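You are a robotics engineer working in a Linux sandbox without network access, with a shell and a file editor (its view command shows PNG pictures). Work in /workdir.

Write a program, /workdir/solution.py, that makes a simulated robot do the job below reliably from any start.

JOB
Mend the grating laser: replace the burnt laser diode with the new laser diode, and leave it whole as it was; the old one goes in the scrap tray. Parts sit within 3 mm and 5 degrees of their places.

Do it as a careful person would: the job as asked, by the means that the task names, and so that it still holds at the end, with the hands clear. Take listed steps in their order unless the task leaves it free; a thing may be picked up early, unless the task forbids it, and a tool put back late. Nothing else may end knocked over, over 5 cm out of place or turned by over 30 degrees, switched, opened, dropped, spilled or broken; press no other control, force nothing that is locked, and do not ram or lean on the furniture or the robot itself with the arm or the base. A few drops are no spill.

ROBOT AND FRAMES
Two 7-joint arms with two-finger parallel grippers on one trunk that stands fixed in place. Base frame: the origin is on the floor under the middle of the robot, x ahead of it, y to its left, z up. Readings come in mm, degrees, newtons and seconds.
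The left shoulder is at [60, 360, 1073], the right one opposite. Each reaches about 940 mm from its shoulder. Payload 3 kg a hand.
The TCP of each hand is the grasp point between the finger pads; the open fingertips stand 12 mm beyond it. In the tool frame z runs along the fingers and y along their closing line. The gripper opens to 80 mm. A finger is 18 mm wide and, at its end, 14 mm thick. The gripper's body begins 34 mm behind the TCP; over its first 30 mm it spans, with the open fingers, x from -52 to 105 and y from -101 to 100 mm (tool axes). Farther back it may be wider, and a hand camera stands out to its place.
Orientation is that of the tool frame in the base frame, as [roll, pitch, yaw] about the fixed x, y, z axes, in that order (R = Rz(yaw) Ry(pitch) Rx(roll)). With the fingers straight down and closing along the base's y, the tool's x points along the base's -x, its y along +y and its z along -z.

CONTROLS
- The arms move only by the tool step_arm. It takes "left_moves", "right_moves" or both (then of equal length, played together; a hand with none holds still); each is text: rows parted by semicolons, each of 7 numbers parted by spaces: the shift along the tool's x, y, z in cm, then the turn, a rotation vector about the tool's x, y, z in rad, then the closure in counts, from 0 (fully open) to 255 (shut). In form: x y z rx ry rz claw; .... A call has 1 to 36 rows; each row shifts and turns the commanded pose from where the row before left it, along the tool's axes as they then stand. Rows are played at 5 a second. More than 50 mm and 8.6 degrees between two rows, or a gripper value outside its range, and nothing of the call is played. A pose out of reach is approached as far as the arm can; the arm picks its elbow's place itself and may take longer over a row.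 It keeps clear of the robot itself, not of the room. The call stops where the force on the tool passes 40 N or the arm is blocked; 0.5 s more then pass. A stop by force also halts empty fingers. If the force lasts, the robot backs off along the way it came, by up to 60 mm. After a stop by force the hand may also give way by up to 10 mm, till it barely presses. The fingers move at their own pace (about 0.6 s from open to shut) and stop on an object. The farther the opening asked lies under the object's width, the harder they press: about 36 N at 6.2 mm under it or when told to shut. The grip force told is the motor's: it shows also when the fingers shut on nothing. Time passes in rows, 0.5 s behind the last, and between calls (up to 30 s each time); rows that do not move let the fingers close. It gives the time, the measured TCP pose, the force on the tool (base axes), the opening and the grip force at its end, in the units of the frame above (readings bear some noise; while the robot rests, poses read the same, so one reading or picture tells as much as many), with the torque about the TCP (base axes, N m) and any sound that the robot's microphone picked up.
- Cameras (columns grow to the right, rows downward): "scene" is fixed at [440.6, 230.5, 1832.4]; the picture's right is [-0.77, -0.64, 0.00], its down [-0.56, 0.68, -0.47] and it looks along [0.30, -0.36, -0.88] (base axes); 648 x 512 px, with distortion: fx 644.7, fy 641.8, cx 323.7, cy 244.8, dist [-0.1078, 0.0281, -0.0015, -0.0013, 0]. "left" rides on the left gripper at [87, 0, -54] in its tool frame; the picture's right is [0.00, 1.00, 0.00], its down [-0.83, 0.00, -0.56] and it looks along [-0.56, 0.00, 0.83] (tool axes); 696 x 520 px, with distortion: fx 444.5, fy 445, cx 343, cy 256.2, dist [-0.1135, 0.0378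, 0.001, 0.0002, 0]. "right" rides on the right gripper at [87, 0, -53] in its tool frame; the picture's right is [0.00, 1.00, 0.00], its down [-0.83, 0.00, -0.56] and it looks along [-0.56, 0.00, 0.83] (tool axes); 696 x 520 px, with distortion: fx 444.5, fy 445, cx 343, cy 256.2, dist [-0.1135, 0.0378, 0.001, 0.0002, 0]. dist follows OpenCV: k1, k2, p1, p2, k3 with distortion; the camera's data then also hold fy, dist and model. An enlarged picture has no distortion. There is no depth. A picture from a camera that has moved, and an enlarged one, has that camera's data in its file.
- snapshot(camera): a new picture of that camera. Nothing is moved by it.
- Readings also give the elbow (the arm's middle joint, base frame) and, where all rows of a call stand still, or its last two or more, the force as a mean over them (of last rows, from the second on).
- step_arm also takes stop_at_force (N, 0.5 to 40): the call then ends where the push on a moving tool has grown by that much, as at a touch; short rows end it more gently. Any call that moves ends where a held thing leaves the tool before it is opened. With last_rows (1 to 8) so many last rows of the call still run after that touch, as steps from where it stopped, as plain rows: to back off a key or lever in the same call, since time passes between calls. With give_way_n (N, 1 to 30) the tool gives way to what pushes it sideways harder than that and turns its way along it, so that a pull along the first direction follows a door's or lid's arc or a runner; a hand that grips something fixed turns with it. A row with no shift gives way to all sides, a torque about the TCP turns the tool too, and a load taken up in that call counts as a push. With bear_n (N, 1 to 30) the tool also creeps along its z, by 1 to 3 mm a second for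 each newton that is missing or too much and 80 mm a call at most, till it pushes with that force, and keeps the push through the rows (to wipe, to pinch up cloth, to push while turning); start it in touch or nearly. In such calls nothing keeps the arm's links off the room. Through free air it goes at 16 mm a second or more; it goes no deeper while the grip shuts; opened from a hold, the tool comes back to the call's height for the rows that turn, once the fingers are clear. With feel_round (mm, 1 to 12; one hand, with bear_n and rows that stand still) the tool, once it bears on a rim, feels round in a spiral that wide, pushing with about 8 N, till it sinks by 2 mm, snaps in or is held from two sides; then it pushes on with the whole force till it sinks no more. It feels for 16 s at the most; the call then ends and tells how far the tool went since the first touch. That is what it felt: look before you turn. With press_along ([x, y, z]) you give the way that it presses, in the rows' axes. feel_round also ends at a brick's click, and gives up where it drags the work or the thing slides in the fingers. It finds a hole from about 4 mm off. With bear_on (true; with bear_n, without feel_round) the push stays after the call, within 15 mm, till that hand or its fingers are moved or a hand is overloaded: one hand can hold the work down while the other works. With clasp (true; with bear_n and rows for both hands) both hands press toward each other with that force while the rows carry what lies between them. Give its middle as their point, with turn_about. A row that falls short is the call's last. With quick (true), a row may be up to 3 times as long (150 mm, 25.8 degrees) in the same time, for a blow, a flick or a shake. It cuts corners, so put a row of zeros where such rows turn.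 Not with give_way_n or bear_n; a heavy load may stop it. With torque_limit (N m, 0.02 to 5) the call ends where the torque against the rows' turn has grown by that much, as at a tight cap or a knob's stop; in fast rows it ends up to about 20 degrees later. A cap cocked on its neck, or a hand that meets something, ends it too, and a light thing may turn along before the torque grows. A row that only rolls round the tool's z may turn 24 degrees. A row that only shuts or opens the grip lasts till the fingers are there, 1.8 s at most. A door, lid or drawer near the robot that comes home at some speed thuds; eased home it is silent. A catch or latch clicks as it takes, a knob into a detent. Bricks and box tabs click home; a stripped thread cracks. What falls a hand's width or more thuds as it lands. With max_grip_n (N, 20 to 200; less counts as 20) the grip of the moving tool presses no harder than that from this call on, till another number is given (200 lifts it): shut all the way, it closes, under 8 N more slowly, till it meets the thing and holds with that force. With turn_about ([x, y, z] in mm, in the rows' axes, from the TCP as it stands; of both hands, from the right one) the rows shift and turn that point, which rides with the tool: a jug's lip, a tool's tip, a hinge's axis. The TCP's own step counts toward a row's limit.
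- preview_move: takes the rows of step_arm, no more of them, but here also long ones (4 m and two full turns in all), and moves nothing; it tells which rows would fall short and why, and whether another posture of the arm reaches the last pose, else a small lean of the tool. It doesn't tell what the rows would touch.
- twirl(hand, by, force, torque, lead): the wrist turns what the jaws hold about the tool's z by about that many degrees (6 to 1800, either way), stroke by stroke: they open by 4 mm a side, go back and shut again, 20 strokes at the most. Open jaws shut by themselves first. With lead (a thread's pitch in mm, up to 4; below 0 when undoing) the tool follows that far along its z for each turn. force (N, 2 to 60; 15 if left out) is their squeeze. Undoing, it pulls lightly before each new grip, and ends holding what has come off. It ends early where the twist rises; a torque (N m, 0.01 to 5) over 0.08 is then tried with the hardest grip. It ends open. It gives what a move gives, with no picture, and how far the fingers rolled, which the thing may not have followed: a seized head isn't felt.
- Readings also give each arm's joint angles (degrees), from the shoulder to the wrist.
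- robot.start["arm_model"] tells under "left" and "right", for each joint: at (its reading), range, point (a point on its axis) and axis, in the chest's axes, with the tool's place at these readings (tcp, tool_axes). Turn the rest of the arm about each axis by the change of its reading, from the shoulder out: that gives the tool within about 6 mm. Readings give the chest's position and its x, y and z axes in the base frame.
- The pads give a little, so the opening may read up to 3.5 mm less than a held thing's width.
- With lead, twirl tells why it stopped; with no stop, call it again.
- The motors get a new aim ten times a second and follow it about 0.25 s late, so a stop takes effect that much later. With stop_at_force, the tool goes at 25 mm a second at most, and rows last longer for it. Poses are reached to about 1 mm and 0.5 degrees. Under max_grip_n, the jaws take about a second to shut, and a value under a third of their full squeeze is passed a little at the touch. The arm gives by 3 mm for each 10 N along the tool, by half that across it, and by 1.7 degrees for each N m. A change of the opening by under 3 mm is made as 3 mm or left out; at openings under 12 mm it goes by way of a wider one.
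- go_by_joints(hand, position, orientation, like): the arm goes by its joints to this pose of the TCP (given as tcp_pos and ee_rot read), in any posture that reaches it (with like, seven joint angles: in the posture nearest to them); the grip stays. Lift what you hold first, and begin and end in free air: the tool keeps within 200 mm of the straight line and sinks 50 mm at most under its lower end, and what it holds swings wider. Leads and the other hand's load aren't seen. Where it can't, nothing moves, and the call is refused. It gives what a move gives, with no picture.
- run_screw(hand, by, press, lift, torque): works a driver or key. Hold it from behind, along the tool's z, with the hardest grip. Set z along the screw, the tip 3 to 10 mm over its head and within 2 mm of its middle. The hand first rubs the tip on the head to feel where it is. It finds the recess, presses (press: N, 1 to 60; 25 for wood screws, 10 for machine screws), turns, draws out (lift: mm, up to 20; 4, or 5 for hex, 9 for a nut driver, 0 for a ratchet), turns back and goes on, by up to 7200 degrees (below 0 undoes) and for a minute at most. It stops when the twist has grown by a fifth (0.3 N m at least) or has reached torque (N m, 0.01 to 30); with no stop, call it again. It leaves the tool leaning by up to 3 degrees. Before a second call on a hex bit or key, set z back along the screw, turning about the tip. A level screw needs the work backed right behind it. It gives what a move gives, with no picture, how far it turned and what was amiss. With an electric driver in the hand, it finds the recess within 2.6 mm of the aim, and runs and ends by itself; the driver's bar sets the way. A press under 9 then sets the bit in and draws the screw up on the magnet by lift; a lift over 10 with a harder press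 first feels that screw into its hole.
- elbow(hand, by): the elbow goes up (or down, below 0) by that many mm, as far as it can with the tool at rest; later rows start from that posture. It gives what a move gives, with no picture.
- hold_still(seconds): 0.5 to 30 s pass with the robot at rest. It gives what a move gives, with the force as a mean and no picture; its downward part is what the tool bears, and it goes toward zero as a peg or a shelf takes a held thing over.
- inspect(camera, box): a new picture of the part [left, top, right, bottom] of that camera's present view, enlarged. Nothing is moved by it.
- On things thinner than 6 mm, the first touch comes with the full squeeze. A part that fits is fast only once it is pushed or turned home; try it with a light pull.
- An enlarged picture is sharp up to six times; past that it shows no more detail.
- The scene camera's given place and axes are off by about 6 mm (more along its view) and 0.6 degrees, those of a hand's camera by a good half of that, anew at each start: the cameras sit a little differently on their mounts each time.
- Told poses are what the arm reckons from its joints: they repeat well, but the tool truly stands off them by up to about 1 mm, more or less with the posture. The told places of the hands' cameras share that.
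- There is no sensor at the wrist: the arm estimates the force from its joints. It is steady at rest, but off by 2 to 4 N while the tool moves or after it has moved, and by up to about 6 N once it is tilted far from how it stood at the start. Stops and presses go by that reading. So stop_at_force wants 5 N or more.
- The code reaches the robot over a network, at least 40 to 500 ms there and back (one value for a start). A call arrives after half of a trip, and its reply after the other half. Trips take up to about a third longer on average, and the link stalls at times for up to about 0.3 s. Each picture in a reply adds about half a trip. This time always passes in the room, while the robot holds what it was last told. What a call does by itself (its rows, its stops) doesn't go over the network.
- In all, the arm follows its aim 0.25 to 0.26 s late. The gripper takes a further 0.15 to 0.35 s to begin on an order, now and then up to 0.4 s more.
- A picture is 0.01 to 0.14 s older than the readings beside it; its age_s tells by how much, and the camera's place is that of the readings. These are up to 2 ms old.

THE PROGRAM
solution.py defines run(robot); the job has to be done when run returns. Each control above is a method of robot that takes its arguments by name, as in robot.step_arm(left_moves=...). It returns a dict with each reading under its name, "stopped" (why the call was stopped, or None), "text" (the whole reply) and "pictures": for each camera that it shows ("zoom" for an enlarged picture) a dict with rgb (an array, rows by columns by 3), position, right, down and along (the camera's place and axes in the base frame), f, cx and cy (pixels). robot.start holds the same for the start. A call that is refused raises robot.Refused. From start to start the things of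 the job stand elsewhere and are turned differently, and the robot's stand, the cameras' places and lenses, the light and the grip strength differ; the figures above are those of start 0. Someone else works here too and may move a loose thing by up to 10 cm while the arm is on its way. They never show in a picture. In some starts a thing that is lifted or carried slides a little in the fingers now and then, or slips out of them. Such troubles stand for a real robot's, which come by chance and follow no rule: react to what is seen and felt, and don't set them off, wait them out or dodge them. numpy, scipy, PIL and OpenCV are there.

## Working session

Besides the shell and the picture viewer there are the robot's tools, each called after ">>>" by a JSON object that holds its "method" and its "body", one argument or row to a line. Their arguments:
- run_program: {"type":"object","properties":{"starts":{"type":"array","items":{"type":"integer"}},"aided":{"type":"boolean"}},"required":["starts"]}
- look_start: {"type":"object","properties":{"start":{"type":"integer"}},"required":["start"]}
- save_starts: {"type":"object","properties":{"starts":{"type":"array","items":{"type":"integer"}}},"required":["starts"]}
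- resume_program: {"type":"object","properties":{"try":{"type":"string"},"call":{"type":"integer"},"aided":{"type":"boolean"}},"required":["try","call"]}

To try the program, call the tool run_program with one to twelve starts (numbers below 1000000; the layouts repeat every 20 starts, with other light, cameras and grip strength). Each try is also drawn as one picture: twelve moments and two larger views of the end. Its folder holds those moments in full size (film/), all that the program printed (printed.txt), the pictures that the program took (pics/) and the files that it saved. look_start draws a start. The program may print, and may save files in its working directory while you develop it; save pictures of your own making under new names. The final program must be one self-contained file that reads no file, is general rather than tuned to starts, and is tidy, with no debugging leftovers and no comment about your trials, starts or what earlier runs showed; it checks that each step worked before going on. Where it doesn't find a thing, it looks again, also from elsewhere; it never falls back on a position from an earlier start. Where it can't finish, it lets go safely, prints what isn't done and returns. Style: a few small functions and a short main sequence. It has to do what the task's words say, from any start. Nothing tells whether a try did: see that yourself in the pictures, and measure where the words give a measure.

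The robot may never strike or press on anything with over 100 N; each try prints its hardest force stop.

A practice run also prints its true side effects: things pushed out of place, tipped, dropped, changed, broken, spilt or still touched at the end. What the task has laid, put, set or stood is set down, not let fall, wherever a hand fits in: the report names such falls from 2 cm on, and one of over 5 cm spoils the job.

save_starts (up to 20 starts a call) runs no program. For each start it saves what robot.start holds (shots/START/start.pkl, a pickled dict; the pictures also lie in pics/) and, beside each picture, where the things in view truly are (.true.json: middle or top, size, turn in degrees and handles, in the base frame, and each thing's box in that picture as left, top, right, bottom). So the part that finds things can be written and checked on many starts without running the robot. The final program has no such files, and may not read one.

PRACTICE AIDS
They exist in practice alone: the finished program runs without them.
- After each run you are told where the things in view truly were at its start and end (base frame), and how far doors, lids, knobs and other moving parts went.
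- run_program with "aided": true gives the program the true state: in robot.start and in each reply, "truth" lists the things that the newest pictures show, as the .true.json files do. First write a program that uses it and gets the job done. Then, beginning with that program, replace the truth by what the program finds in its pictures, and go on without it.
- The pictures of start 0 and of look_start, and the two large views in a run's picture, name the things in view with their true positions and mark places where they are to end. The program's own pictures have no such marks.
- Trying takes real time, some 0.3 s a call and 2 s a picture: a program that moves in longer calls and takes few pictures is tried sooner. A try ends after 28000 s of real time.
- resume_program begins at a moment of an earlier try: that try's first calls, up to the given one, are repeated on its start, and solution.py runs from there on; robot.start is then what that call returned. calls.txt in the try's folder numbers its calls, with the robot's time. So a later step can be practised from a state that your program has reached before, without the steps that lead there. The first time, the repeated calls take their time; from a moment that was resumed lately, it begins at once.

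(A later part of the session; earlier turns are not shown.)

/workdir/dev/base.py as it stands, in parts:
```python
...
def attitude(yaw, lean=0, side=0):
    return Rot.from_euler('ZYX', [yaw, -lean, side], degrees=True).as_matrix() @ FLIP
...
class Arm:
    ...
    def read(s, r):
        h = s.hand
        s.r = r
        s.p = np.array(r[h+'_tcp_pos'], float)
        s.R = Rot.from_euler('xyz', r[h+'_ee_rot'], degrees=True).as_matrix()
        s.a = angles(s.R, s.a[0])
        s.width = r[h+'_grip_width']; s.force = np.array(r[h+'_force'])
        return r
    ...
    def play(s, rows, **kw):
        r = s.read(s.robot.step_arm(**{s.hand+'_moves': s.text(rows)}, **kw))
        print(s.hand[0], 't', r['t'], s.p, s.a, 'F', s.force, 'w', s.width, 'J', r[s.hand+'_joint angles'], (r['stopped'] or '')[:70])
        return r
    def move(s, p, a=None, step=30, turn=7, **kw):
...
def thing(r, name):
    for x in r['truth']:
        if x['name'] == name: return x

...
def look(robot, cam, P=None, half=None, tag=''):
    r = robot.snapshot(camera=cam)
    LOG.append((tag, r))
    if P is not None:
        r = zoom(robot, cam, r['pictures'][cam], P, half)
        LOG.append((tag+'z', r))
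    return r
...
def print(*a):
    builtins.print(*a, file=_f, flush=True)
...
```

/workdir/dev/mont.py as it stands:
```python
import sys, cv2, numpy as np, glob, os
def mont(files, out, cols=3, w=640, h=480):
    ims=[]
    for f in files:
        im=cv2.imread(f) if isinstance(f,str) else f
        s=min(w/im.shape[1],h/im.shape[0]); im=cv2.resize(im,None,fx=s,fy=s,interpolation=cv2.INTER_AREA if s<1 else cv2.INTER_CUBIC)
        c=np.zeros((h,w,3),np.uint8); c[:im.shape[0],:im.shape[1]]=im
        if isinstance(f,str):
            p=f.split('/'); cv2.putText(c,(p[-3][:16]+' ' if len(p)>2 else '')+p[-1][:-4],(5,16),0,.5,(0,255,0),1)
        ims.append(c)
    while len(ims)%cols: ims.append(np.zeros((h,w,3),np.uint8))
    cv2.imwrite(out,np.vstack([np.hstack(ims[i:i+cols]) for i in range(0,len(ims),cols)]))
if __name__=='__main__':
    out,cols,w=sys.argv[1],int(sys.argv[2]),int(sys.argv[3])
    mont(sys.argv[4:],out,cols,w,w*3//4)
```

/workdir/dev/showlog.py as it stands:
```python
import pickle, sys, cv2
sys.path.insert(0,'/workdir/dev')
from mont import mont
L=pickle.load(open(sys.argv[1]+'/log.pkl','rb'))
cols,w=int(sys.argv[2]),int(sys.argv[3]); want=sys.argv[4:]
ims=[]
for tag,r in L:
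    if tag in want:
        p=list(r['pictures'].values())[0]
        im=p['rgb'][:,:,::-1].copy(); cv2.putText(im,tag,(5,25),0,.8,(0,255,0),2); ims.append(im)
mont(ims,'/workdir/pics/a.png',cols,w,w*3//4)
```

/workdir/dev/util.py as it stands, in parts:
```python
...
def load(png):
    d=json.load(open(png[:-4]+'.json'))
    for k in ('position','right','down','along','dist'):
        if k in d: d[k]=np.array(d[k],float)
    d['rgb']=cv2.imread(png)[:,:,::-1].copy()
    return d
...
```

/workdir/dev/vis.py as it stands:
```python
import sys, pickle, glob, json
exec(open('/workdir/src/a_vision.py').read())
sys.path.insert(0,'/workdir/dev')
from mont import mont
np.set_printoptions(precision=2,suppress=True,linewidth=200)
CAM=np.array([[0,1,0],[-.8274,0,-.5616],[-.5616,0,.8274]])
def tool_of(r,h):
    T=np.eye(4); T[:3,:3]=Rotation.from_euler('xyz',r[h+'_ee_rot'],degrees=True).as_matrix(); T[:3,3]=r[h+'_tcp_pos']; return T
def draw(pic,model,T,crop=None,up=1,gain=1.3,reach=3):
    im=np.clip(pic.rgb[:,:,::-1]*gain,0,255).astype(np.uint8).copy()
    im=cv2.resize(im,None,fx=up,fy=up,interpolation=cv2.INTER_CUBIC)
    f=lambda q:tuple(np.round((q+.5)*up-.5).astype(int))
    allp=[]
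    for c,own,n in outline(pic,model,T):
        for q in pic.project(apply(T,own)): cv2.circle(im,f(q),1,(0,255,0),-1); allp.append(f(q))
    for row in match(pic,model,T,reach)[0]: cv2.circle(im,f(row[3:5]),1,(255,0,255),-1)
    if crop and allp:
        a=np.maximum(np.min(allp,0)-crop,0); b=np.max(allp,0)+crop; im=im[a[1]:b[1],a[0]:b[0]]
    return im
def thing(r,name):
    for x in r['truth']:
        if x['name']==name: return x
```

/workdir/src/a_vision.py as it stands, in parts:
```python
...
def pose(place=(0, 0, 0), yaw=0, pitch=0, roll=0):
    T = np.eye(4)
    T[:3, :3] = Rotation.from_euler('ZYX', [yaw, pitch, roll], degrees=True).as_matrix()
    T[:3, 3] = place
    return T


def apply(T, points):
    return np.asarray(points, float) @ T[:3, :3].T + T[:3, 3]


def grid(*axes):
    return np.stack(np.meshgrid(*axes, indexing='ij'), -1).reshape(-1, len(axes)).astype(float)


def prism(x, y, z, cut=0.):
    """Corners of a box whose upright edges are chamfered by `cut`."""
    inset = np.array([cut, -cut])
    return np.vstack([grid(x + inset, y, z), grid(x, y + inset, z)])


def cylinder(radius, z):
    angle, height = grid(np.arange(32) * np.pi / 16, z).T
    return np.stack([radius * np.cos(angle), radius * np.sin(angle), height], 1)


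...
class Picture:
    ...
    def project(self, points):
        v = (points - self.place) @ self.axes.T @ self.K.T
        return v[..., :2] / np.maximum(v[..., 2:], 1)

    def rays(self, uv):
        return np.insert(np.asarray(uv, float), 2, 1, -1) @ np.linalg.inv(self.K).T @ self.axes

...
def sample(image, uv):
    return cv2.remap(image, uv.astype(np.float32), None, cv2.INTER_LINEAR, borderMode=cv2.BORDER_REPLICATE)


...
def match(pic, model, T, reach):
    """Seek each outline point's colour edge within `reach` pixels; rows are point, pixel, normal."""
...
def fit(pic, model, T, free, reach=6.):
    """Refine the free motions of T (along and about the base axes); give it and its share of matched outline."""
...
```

View /workdir/pics/a.png

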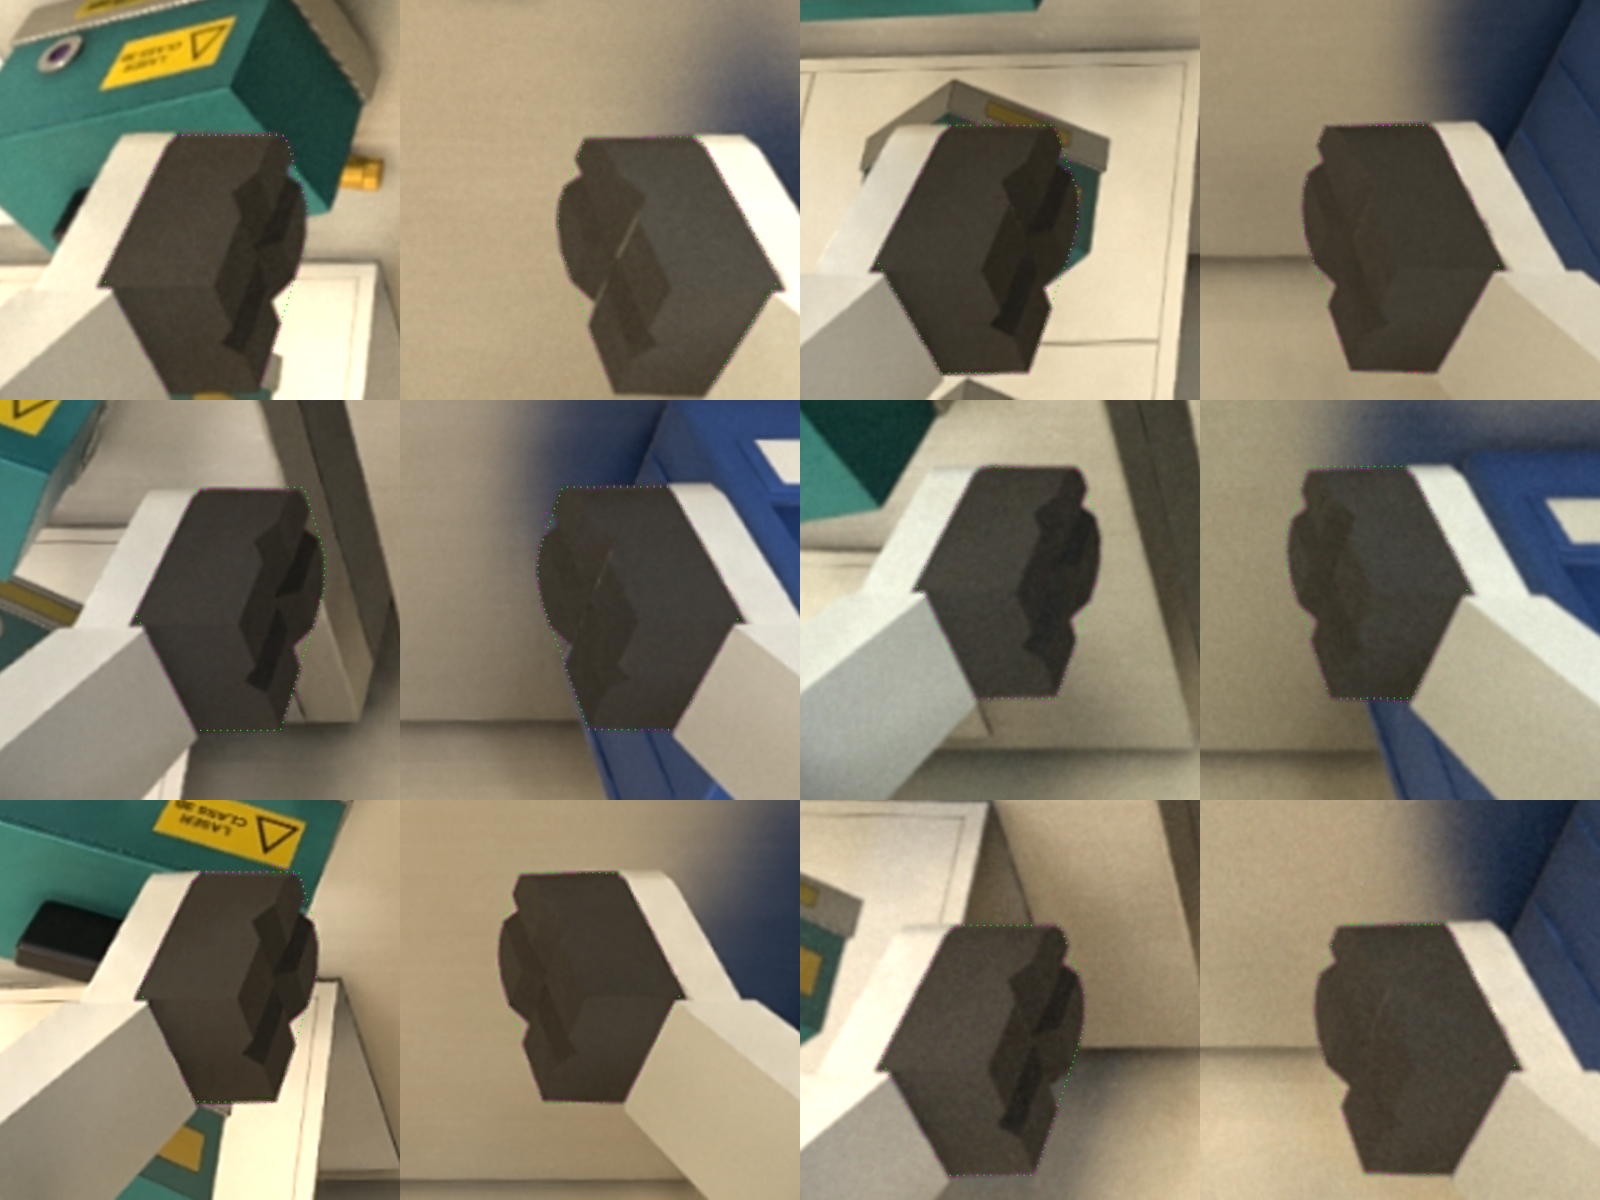

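```bash
cd /workdir; cat >> dev/vis.py <<'E'
def logpics(run,shift=np.zeros(3),white=None):
    """tag -> Picture (shift in tool axes)"""
    L=pickle.load(open(f'runs/{run}/log.pkl','rb')); out={}; last=None
    for tag,r in L:
        k,p=list(r['pictures'].items())[0]
        R=np.array([p['right'],p['down'],p['along']]).T@CAM
        pic=Picture(p,shift=R@shift)
        if white is None: white=pic.white
        if k=='zoom':
            g=grid(np.arange(10,690,8),np.arange(10,510,8))[None]
            uv=last.project(pic.place+100*pic.rays(g))
            pic.white=last.white+[0,0,np.mean(sample(pic.tone,g)[...,2]-sample(last.tone,uv)[...,2])]
        else: pic.white=white; last=pic
        pic.R=R; pic.reply=r; pic.told=p['position']; out[tag]=pic
    return out
def bary(own,P):
    W=np.zeros((len(own),len(P))); best=np.full(len(own),9e9)
    for i in range(len(P)):
        for j in range(i):
            d=P[j]-P[i]
            if d@d<1e-6: continue
            t=np.clip((own-P[i])@d/(d@d),0,1); e=np.linalg.norm(own-P[i]-t[:,None]*d,axis=1)
            b=e<best-1e-6; best[b]=e[b]; W[b]=0; W[b,i]=1-t[b]; W[b,j]=t[b]
    return W
E
cat > /tmp/p.py <<'E'
exec(open('dev/vis.py').read())
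s=[-1.49,10.19,9.2,9.3,-3.83,-0.15,-4.87,8.21,-1.18,8.59,-1.58,10.2]
def padpts(w,s):
    P=np.array([[8.7,s[0],s[1]],[8.7,s[2],s[1]],[8.7,s[3],s[4]],[-8.7,s[5],s[6]],[-8.7,s[7],s[6]],[-6,s[8],s[9]],[-2,s[10],s[11]]])
    return P+[0,w/2,0]
def pads(w,s):
    P=padpts(w,s); return [('black',P),('black',P*[1,-1,1])]
P=logpics('006_start1')
st=pickle.load(open('shots/1/start.pkl','rb')); T0=tool_of(st,'right'); mount=T0[:3,:3].T@(st['pictures']['right']['position']-T0[:3,3]); print(mount)
ims=[]
for tag,w in [('f80',80),('f30',30),('f30z',30),('f10',10),('f10z',10)]:
    pic=P[tag]; T0=np.eye(4); T0[:3,:3]=pic.R; T0[:3,3]=pic.told-pic.R@mount
    T,q=fit(pic,pads(w,s),T0@pose([3,0,-4.6]),(0,1,2),4)
    print(tag,T0[:3,:3].T@(T0[:3,3]-T[:3,3]),q)
    ims.append(draw(pic,pads(w,s),T,crop=30,up=2))
mont(ims,'pics/a.png',2,900,400)
E
time python3 /tmp/p.py; grep -n "w " runs/006_start1/debug.txt | head -5; head -5 runs/006_start1/printed.txt
```

```text
[ 86.49   1.2  -53.75]
f80 [-3.15  0.16  4.47] 0.8818565400843882
f30 [-3.74  0.12  4.7 ] 0.6651982378854625
f30z [-3.84  0.06  4.85] 0.5565749235474006
f10 [-4.91  0.11  3.39] 0.45739910313901344
f10z [-4.89  0.04  3.46] 0.385
l t 2.7 [ 450.5  419.6 1200.4] [ 0.  -0.  -0.1] F [-0.1 -0.6 -1.2] w 80.0 J [4.6, -30.4, -10.5, 129.1, -5.2, 80.9, -3.7] 
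r t 6.0 [ 720.7 -280.4  999.8] [ 0.  -0.2 -0. ] F [-0.9 -0.1 -1. ] w 80.0 J [3.4, 24.1, 4.0, 96.0, -1.9, 60.1, 8.0] 
r t 7.2 [ 720.3 -280.3 1000.2] [ 0.  -0.1 -0. ] F [-0.7 -0.2 -0.4] w 80.0 J [3.4, 24.0, 4.0, 96.1, -1.9, 60.0, 8.0] 
r t 8.5 [ 720.3 -280.3 1000.2] [ 0.  -0.1 -0. ] F [-0.8 -0.3 -0.4] w 80.0 J [3.4, 24.0, 4.0, 96.1, -1.9, 60.0, 8.0] 
r t 9.8 [ 720.3 -280.3 1000.2] [ 0.  -0.1 -0. ] F [-0.7 -0.2 -0.4] w 80.0 J [3.4, 24.0, 4.0, 96.1, -1.9, 60.0, 8.0] 
real	0m1.366s
user	0m1.253s
sys	0m0.354s
grep: runs/006_start1/debug.txt: No such file or directory
```

View /workdir/pics/a.png

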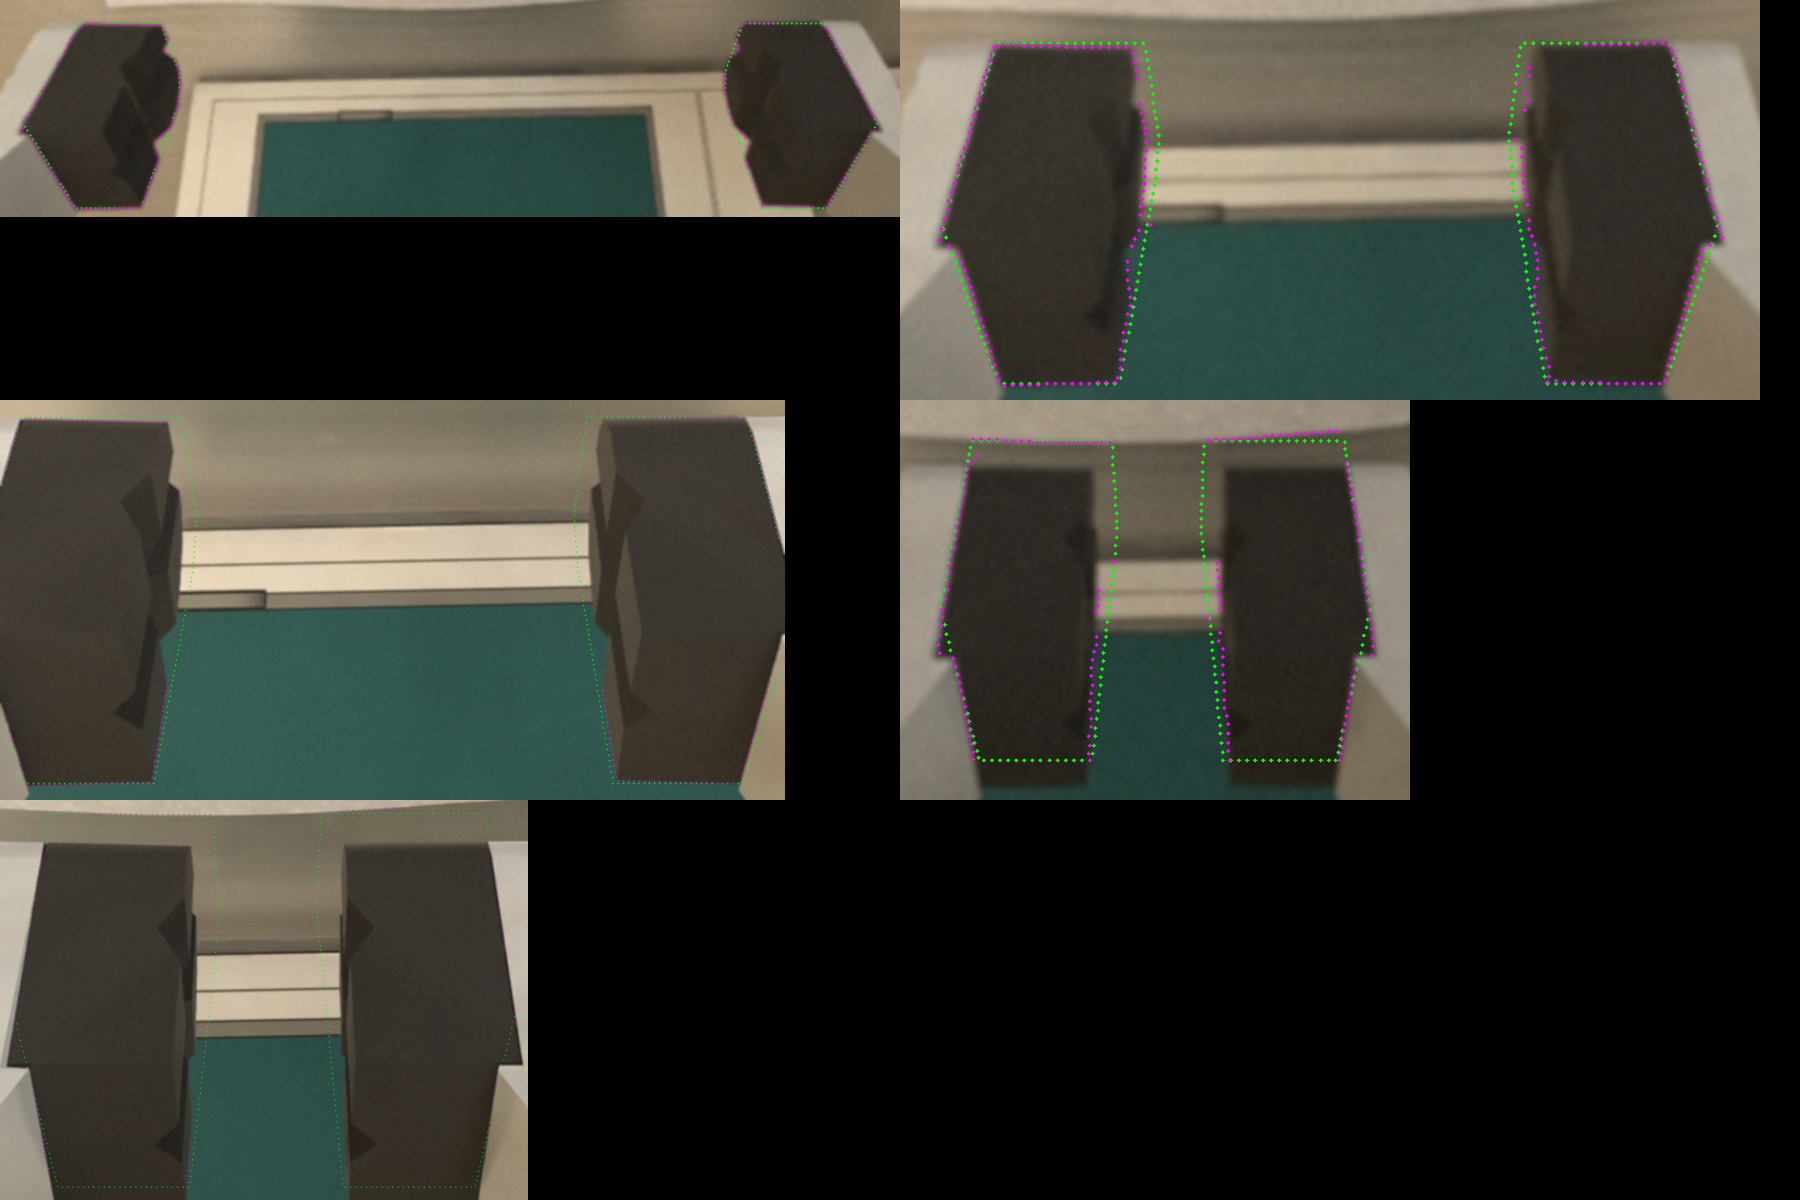

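```bash
cd /workdir; cat dev/base.py > solution.py; cat >> solution.py <<'E'
def span(h,p,R):
    d=R.T@(np.array([60,360 if h=='left' else -360,1073])-p)+[0,0,207]
    return np.hypot(np.hypot(d[0],d[1])-88,d[2])
def job(robot):
    A={h:Arm(robot,h) for h in ('left','right')}
    T={}
    for h,sg in (('left',1),('right',-1)):
        A[h].move([430,sg*330,1270],[-sg*25,8])
        r=look(robot,h,tag=h[0]+'sv0')
        for x in r['truth']: T[x['name']]=x
        A[h].move([470,sg*280,1270],[-sg*25,8])
        r=look(robot,h,tag=h[0]+'sv1')
        for x in r['truth']: T[x['name']]=x
        A[h].move([430,sg*380,1270],[-sg*25,8])
    for h,sg in (('left',1),('right',-1)):
        a=A[h]
        for name,key,dist,half,atts in (('new laser diode','d',200,58,[(-40,20),(25,35),(25,-10),(90,10),(150,-10),(205,-35),(205,0)]),
                ('laser hood','h',260,170,[(160,-35),(90,20),(25,15),(-30,25)]),('scrap tray','t',220,130,[(-30,10),(25,-30),(100,10)]),('diode holder','k',220,110,[(100,10),(25,-30),(-30,10)])):
            P=np.array(T[name]['centre'],float)
            for i,(yaw,lean) in enumerate(atts):
                yaw*=-sg; R=attitude(yaw,lean)
                for d in range(dist,400,10):
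                    p=P-R@(np.array([87,0,-54])+d*np.array([-.56,0,.83]))
                    if p[2]+min(0,(R@[100,0,-55])[2])>=1000: break
                if span(h,p,R)>708 or d>350: print('skip',h,key,i); continue
                z=max(a.p[2],p[2],1050)
                if z>a.p[2]+5: a.move([*a.p[:2],z])
                a.move([*p[:2],z],[yaw,lean]); a.move(p,[yaw,lean,0]); a.play([[0]*6]*3)
                r=look(robot,h,P,max(58,int(half*dist/d)),tag=f'{h[0]}{key}{i}')
                if thing(r,name): P=np.array(thing(r,name)['centre'],float)
        a.move([*a.p[:2],1150]); a.move([430,sg*380,1270],[-sg*25,8])
E
```

```text
(no output)
```

>>> {"method": "run_program", "body": {
  "starts": [2,3,4],
  "aided": true
}}

```text
start 2: the program ran to its end; ended at 197 s after 179 calls; force stops 0; side effects: none; picture: runs/009_start2/film.png
truly, at the start (base frame, mm): grating laser middle [765.0, -111.0, 895.0], turned -121.0 degrees; laser hood middle [764.0, -111.0, 932.0], turned -121.0 degrees; new laser diode middle [675.0, -48.0, 878.0], turned -6.0 degrees; ecdl scrap top [591.0, -135.0, 874.0], turned -90.0 degrees; ball driver middle [647.0, 163.0, 881.0], turned 80.0 degrees; scrap tray middle [591.0, -135.0, 881.0], turned -90.0 degrees; diode holder middle [590.0, -32.0, 879.0], turned -90.0 degrees; white lint-free cloth middle [732.0, -348.0, 871.0], its own corners [[615.0, -479.0, 874.0], [854.0, -467.0, 871.0], [844.0, -225.0, 871.0], [605.0, -237.0, 871.0]], 100% lying open; cap middle [970.0, 150.0, 999.0], turned 0.0 degrees
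truly, at the end (base frame, mm): grating laser middle [765.0, -111.0, 895.0], turned -121.0 degrees; laser hood middle [764.0, -111.0, 932.0], turned -121.0 degrees; new laser diode middle [675.0, -48.0, 878.0], turned -6.0 degrees; ecdl scrap top [591.0, -135.0, 874.0], turned -90.0 degrees
truly, parts that move: top tool cabinet drawer slides from 0 (shut) to 445 (open) mm: 0 at the start, 0 to 0 on the way, 0 at the end; top optics cabinet drawer slides from 0 (shut) to 445 (open) mm: 0 at the start, 0 to 0 on the way, 0 at the end; second tool cabinet drawer slides from 0 (shut) to 445 (open) mm: 0 at the start, 0 to 0 on the way, 0 at the end

start 3: the program ran to its end; ended at 224 s after 180 calls; force stops 0; side effects: none; picture: runs/009_start3/film.png
truly, at the start (base frame, mm): grating laser middle [777.0, 24.0, 895.0], turned -77.0 degrees; laser hood middle [775.0, 23.0, 932.0], turned -77.0 degrees; new laser diode middle [577.0, 81.0, 878.0], turned -61.0 degrees; ecdl scrap top [641.0, 15.0, 874.0], turned -90.0 degrees; scrap tray middle [641.0, 15.0, 881.0], turned -90.0 degrees; ball driver middle [697.0, 313.0, 881.0], turned 80.0 degrees; white lint-free cloth middle [782.0, -198.0, 871.0], its own corners [[665.0, -329.0, 874.0], [904.0, -317.0, 871.0], [894.0, -75.0, 871.0], [655.0, -87.0, 871.0]], 100% lying open; diode holder middle [640.0, 118.0, 879.0], turned -90.0 degrees; top tool cabinet drawer middle [782.0, -140.0, 744.0], slid to 0.0 (shut 0.0, open 445.0); laser leaflet middle [1017.0, -179.0, 1003.0], turned -91.0 degrees
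truly, at the end (base frame, mm): grating laser middle [777.0, 24.0, 895.0], turned -77.0 degrees; laser hood middle [775.0, 23.0, 932.0], turned -77.0 degrees; new laser diode middle [577.0, 81.0, 878.0], turned -61.0 degrees; ecdl scrap top [641.0, 15.0, 874.0], turned -90.0 degrees
truly, parts that move: top tool cabinet drawer slides from 0 (shut) to 445 (open) mm: 0 at the start, 0 to 0 on the way, 0 at the end; top optics cabinet drawer slides from 0 (shut) to 445 (open) mm: 0 at the start, 0 to 0 on the way, 0 at the end; second tool cabinet drawer slides from 0 (shut) to 445 (open) mm: 0 at the start, 0 to 0 on the way, 0 at the end

start 4: the program ran to its end; ended at 219 s after 180 calls; force stops 0; side effects: none; picture: runs/009_start4/film.png
truly, at the start (base frame, mm): grating laser middle [736.0, -23.0, 895.0], turned -115.0 degrees; laser hood middle [735.0, -22.0, 932.0], turned -115.0 degrees; new laser diode middle [675.0, 95.0, 878.0], turned -52.0 degrees; ecdl scrap top [565.0, -18.0, 874.0], turned -32.0 degrees; ball driver middle [647.0, 263.0, 881.0], turned 80.0 degrees; diode holder middle [590.0, 68.0, 879.0], turned -90.0 degrees; scrap tray middle [565.0, -18.0, 881.0], turned -32.0 degrees; white lint-free cloth middle [732.0, -248.0, 871.0], its own corners [[615.0, -379.0, 874.0], [854.0, -367.0, 871.0], [844.0, -125.0, 871.0], [605.0, -137.0, 871.0]], 100% lying open
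truly, at the end (base frame, mm): grating laser middle [736.0, -23.0, 895.0], turned -115.0 degrees; laser hood middle [735.0, -22.0, 932.0], turned -115.0 degrees; new laser diode middle [675.0, 95.0, 878.0], turned -52.0 degrees; ecdl scrap top [565.0, -18.0, 874.0], turned -32.0 degrees
truly, parts that move: top tool cabinet drawer slides from 0 (shut) to 445 (open) mm: 0 at the start, 0 to 0 on the way, 0 at the end; top optics cabinet drawer slides from 0 (shut) to 445 (open) mm: 0 at the start, 0 to 0 on the way, 0 at the end; second tool cabinet drawer slides from 0 (shut) to 445 (open) mm: 0 at the start, 0 to 0 on the way, 0 at the end
```

```bash
cd /workdir; grep skip runs/009_start*/debug.txt | cut -d/ -f2- | tr '\n' ' '; python3 dev/showlog.py runs/009_start2 5 384 lsv0 rsv0 ld0z ld1z ld2z ld3z ld4z ld5z ld6z rd0z rd3z rh0z rh1z rh2z lh1z rt0z rt1z rk0z rk1z rd5
```

```text
009_start2/debug.txt:skip left d 1 009_start2/debug.txt:skip left h 3 009_start2/debug.txt:skip left t 1 009_start2/debug.txt:skip left k 1 009_start2/debug.txt:skip right d 1 009_start3/debug.txt:skip left d 1 009_start3/debug.txt:skip left t 1 009_start3/debug.txt:skip right d 1 009_start3/debug.txt:skip right t 1 009_start3/debug.txt:skip right k 1 009_start4/debug.txt:skip left d 1 009_start4/debug.txt:skip right d 1 009_start4/debug.txt:skip right d 2 009_start4/debug.txt:skip right d 6 009_start4/debug.txt:skip right k 1 
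```

View /workdir/pics/a.png

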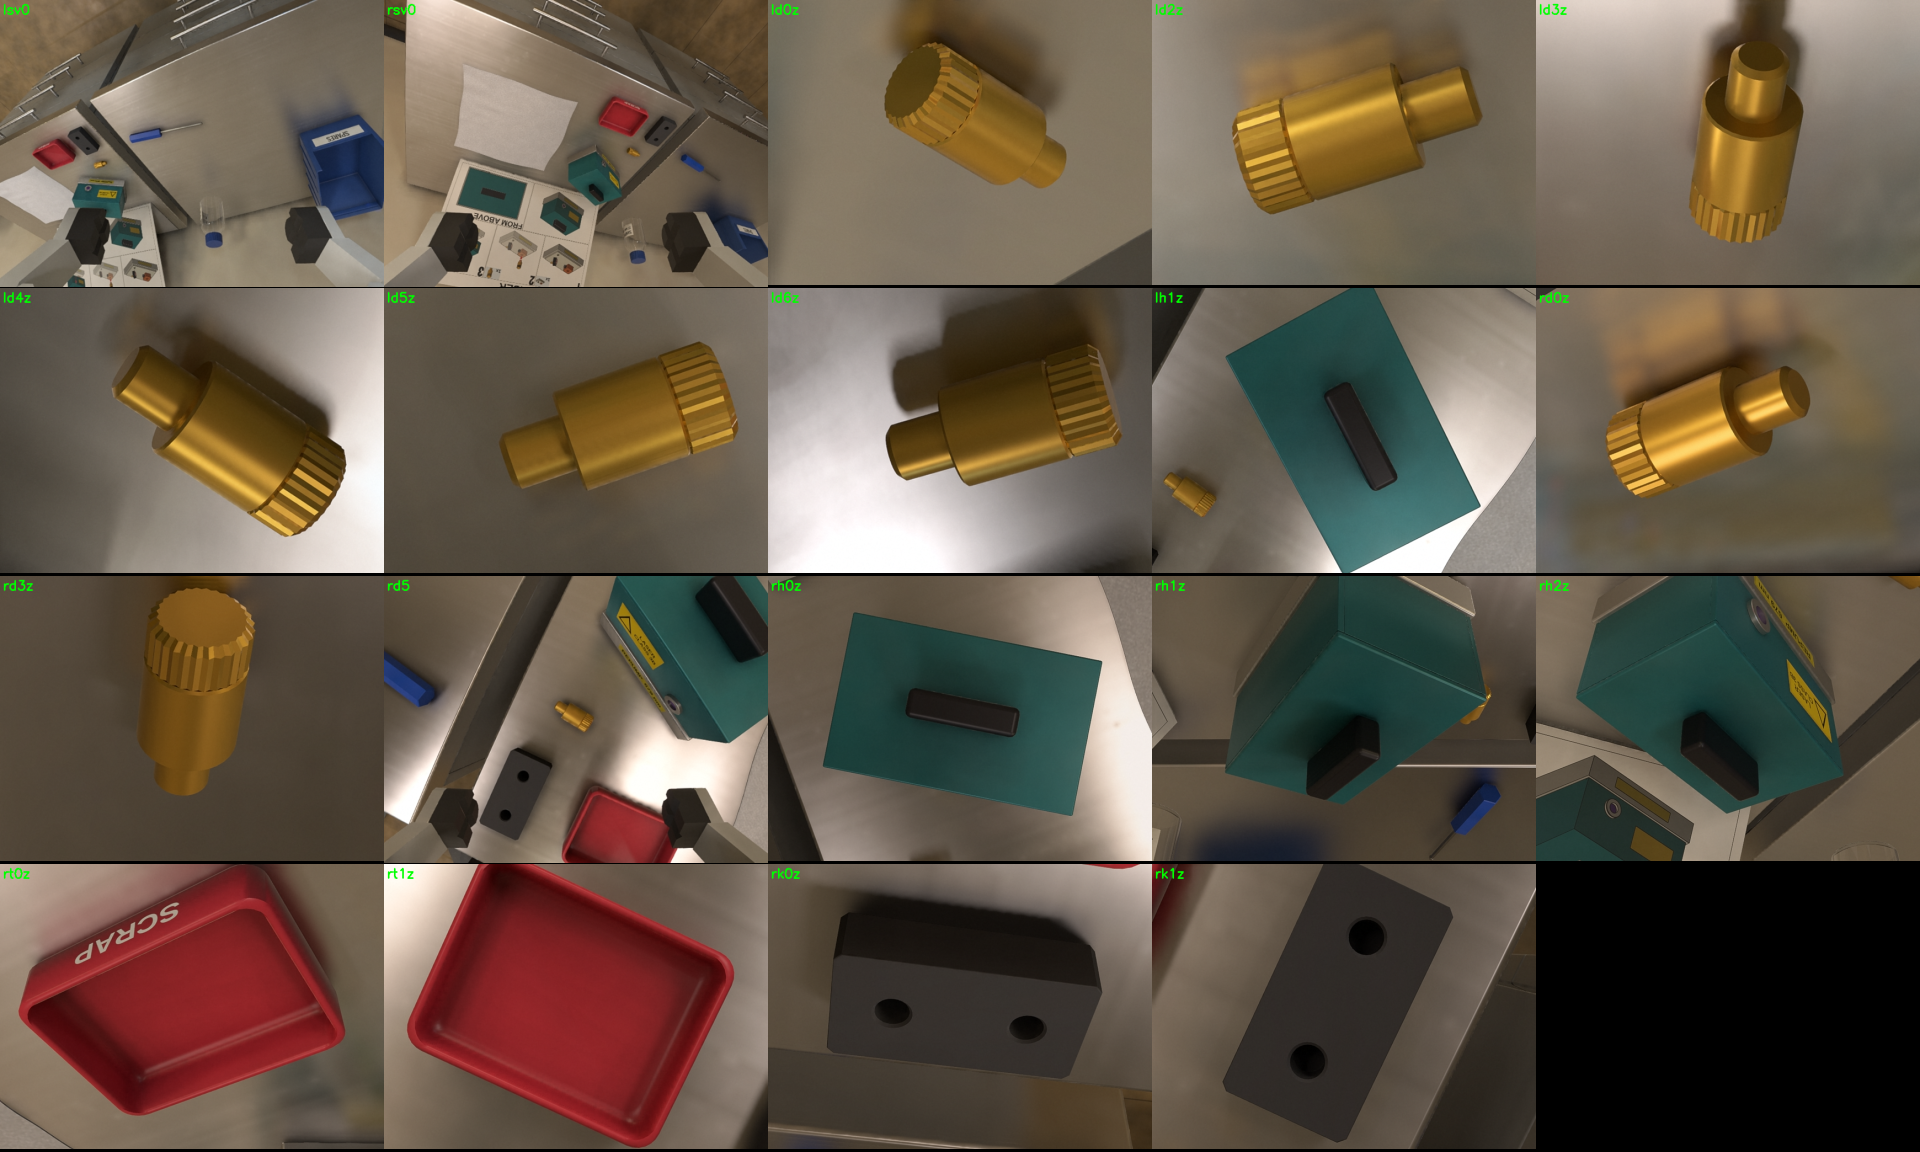

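```bash
cd /workdir; cat >> dev/vis.py <<'E'
def sd(pic,pts,px):
    uv=pic.project(pts); h=uv[cv2.convexHull(uv.astype(np.float32),returnPoints=False)[:,0]]
    e=np.roll(h,-1,0)-h; L=np.linalg.norm(e,axis=1); ok=L>1e-3; n=e[ok][:,::-1]*[1,-1]/L[ok,None]
    return (px@n.T-(h[ok]*n).sum(1)).max(1)
def setcam(pic,c):
    """c: shift (tool axes) and rotvec deg (tool axes) about the camera"""
    if not hasattr(pic,'axes0'): pic.axes0=pic.axes.copy()
    pic.place=pic.told+pic.R@c[:3]
    pic.axes=pic.axes0@Rotation.from_rotvec(pic.R@c[3:],degrees=True).as_matrix().T
def edges(pic,model,T,reach):
    rows,_=match(pic,model,T,reach); 
    d=np.array([np.abs(sd(pic,apply(T,P),pic.project(apply(T,rows[:,:3])))) for _,P in model])
    k=d.argmin(0) if len(rows) else np.zeros(0)
    return [rows[k==i,3:5] for i in range(len(model))]
def ring(*rz): return np.vstack([cylinder(r,[z]) for r,z in rz])
E
cat > /tmp/ba.py <<'E'
exec(open('dev/vis.py').read())
def diode(s):
    r,rk,zk,rt,zc,rp,lp,rq,lq=s
    return [('brass',ring((r,-12.5),(rk,zk),(rk,zc),(rt,12.5+(lp-22.5)*0))),('brass',ring((rp,-12),(rp,-lq),(rq,-lp)))]
def diode(s):
    r,rk,top,rt,zc,rp,lp,rq,lq=s
    return [('brass',ring((r,-12.5),(r,4.5))),('brass',ring((rk,5.2),(rk,zc),(rt,top))),('brass',ring((rp,-12),(rp,-lq),(rq,-lp)))]
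def hood(s):
    a,b,h,ha,hb,hh,c,e=s
    return [('teal',np.vstack([prism([-a,a],[-b,b],[0,h-e],.3),prism([-a+e,a-e],[-b+e,b-e],[h])])),('black',np.vstack([prism([-ha,ha],[-hb,hb],[h,hh-c],c),prism([-ha+c,ha-c],[-hb+c,hb-c],[hh])]))]
def tray(s):
    a,b,h,c,a0,b0=s
    return [('red',np.vstack([prism([-a,a],[-b,b],[h-1],c),prism([-a0,a0],[-b0,b0],[1],c)]))]
def holder(s):
    a,b,h,c=s
    return [('black',prism([-a,a],[-b,b],[0,h],c))]
SH={'d':(diode,[7.9,7.9,12.5,6.5,11,4.5,22.5,3.5,21],'new laser diode'),'h':(hood,[63.5,39.5,57,25,7,77,1.5,.5],'laser hood'),'t':(tray,[45,35,22,4,44,34],'scrap tray'),'k':(holder,[19,36,18,2],'diode holder')}
S={k:np.array(v[1],float) for k,v in SH.items()}
def objpose(k,p): return pose(p[:3],p[3],90 if k=='d' else 0)
sp=[-1.49,10.19,9.2,9.3,-3.83,-0.15,-4.87,8.21,-1.18,8.59,-1.58,10.2]
def pads(w,s=sp):
    P=np.array([[8.7,s[0],s[1]],[8.7,s[2],s[1]],[8.7,s[3],s[4]],[-8.7,s[5],s[6]],[-8.7,s[7],s[6]],[-6,s[8],s[9]],[-2,s[10],s[11]]])+[0,w/2,0]
    return [('black',P),('black',P*[1,-1,1])]
V=[]; C={}; O={}; PAD={}
for st in (2,3,4):
    s0=pickle.load(open(f'shots/{st}/start.pkl','rb'))
    for h in ('left','right'):
        pic=Picture(s0['pictures'][h]); T0=tool_of(s0,h); T,q=fit(pic,pads(80),T0,(0,1,2),8); T,q=fit(pic,pads(80),T,(0,1,2),2)
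        PAD[st,h[0]]=T0[:3,:3].T@(T0[:3,3]-T[:3,3]); C[st,h[0]]=np.append(PAD[st,h[0]],[0,0,0])
        P=logpics(f'009_start{st}',white=pic.white)
        for tag,p in P.items():
            if tag[0]==h[0] and tag[-1]=='z' and tag[1] in SH:
                k=tag[1]; V.append((st,h[0],k,p,tag)); t=thing(p.reply,SH[k][2])
                if (st,k) not in O and t:
                    c=np.array(t['centre'],float); y=t['yaw']
                    if k=='d':
                        setcam(p,C[st,h[0]])
                        T,q=max([fit(p,diode(S[k]),pose(c,y+e,90)@pose([0,0,5]),(0,1,5),5) for e in (90,-90)],key=lambda x:x[1]); O[st,k]=np.array([*T[:3,3],np.degrees(np.arctan2(T[1,2],T[0,2]))])
                    else: O[st,k]=np.array([c[0],c[1],894 if k=='h' else 870,y])
print(O)
keys=[('S',k) for k in S]+[('C',k) for k in C]+[('O',k) for k in O]; D=dict(S=S,C=C,O=O)
def pack(): return np.concatenate([D[a][k] for a,k in keys])
def unpack(x):
    i=0
    for a,k in keys: n=len(D[a][k]); D[a][k]=x[i:i+n].copy(); i+=n
idx={}; i=0
for a,k in keys: idx[a,k]=np.arange(i,i+len(D[a][k])); i+=len(D[a][k])
for mm in (4,2.5,1.5,1,1):
    E=[]
    for st,h,k,p,tag in V:
        setcam(p,C[st,h]); T=objpose(k,O[st,k]); sc=p.K[0,0]/np.linalg.norm(T[:3,3]-p.place)
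        E.append((edges(p,SH[k][0](S[k]),T,int(mm*sc+2)),sc))
    def one(j):
        st,h,k,p,tag=V[j]; setcam(p,C[st,h]); T=objpose(k,O[st,k])
        return np.concatenate([sd(p,apply(T,P),e) for (_,P),e in zip(SH[k][0](S[k]),E[j][0])])/E[j][1]
    x=pack(); x0=x.copy()
    for it in range(4):
        H=np.eye(len(x))*.05; g=np.zeros(len(x)); rs=[]
        for j,(st,h,k,p,tag) in enumerate(V):
            unpack(x); r=one(j); ii=np.concatenate([idx['S',k],idx['C',(st,h)],idx['O',(st,k)]]); J=[]
            for i in ii:
                y=x.copy(); y[i]+=.02; unpack(y); J.append((one(j)-r)/.02)
            J=np.array(J).T; w=1/(1+(r/(.15+mm/8))**2)*(1 if k in 'dh' else .3); H[np.ix_(ii,ii)]+=J.T@(J*w[:,None]); g[ii]+=J.T@(w*r); rs.append(np.median(np.abs(r)))
        x=x-np.linalg.solve(H,g)
    unpack(x); print(mm,np.mean(rs),np.max(rs))
for k in S: print(k,S[k])
for k in C:
    c=C[k]; # effective shift at the pads
    eff=c[:3]+np.cross(np.radians(c[3:]),[-87,0,57])
    print(k,c,'eff',eff,'pad',PAD[k],'diff',eff-PAD[k])
for k in O: print(k,O[k])
ims=[]
for st,h,k,p,tag in V:
    if st==2:
        setcam(p,C[st,h]); ims.append(draw(p,SH[k][0](S[k]),objpose(k,O[st,k]),reach=8))
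mont(ims[:20],'pics/a.png',5,384,288)
pickle.dump(D,open('dev/ba.pkl','wb'))
E
time python3 /tmp/ba.py
```

```text
{(2, 'd'): array([672.16, -53.89, 878.  , -95.86]), (2, 'h'): array([ 764., -111.,  894., -121.]), (2, 't'): array([ 591., -135.,  870.,  -90.]), (2, 'k'): array([590., -32., 870., -90.]), (3, 'd'): array([ 573.27,   79.96,  878.  , -151.02]), (3, 'h'): array([775.,  23., 894., -77.]), (3, 't'): array([641.,  15., 870., -90.]), (3, 'k'): array([640., 118., 870., -90.]), (4, 'd'): array([ 670.5 ,   90.92,  878.  , -142.06]), (4, 'h'): array([ 735.,  -22.,  894., -115.]), (4, 't'): array([565., -18., 870., -32.]), (4, 'k'): array([590.,  68., 870., -90.])}
4 0.24674784802109678 0.7062627824883622
2.5 0.22259396037689494 0.6624031699900924
1.5 0.21092963328740824 0.7486997444229826
1 0.20296543026488645 0.7852413030779872
1 0.20198259522251005 0.7808463499338874
d [ 7.95  8.05 12.33  7.04 11.13  4.49 22.66  3.49 21.66]
h [63.79 39.66 56.94 25.65  6.63 76.91  1.4   2.53]
t [45.23 35.13 21.1   5.08 44.2  34.29]
k [19.12 36.23 17.52  1.96]
(2, 'l') [ 2.21 -4.58 -4.45 -0.41 -0.18  0.24] eff [ 2.03 -4.54 -4.73] pad [ 0.02 -2.81 -3.38] diff [ 2.01 -1.74 -1.35]
(2, 'r') [-0.48  2.82  0.54  0.17 -0.34  0.45] eff [-0.82  1.97  0.02] pad [-2.7   2.61  2.47] diff [ 1.88 -0.64 -2.44]
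(3, 'l') [ 4.61 -1.19 -9.16 -0.31 -0.15 -0.16] eff [ 4.46 -0.63 -9.4 ] pad [ 1.14  0.29 -7.45] diff [ 3.31 -0.92 -1.94]
(3, 'r') [ 0.97  0.45 -1.43 -0.12 -0.14  0.24] eff [ 0.83  0.21 -1.64] pad [-1.1  -0.47 -0.38] diff [ 1.93  0.68 -1.26]
(4, 'l') [ 7.32 -2.37 -8.98 -0.22 -0.68 -0.08] eff [  6.63  -2.04 -10.02] pad [ 4.39 -1.37 -8.72] diff [ 2.25 -0.67 -1.3 ]
(4, 'r') [-1.9   2.08 -3.2   0.29  0.11  0.64] eff [-1.79  0.83 -3.03] pad [-1.84  0.22 -1.16] diff [ 0.06  0.61 -1.87]
(2, 'd') [673.37 -54.61 877.77 -96.41]
(2, 'h') [ 764.57 -113.09  893.42 -121.54]
(2, 't') [ 590.29 -136.21  870.97  -90.1 ]
(2, 'k') [589.18 -33.35 870.05 -90.2 ]
(3, 'd') [ 571.31   78.88  878.3  -150.78]
(3, 'h') [775.53  23.85 893.84 -77.09]
(3, 't') [640.    15.17 871.63 -90.4 ]
(3, 'k') [639.2  118.   870.23 -90.16]
(4, 'd') [ 671.44   91.64  878.28 -141.9 ]
(4, 'h') [ 737.07  -23.04  893.97 -115.63]
(4, 't') [565.53 -18.2  871.15 -31.95]
(4, 'k') [590.58  67.62 870.25 -89.76]
real	0m23.089s
user	0m21.068s
sys	0m2.678s
```

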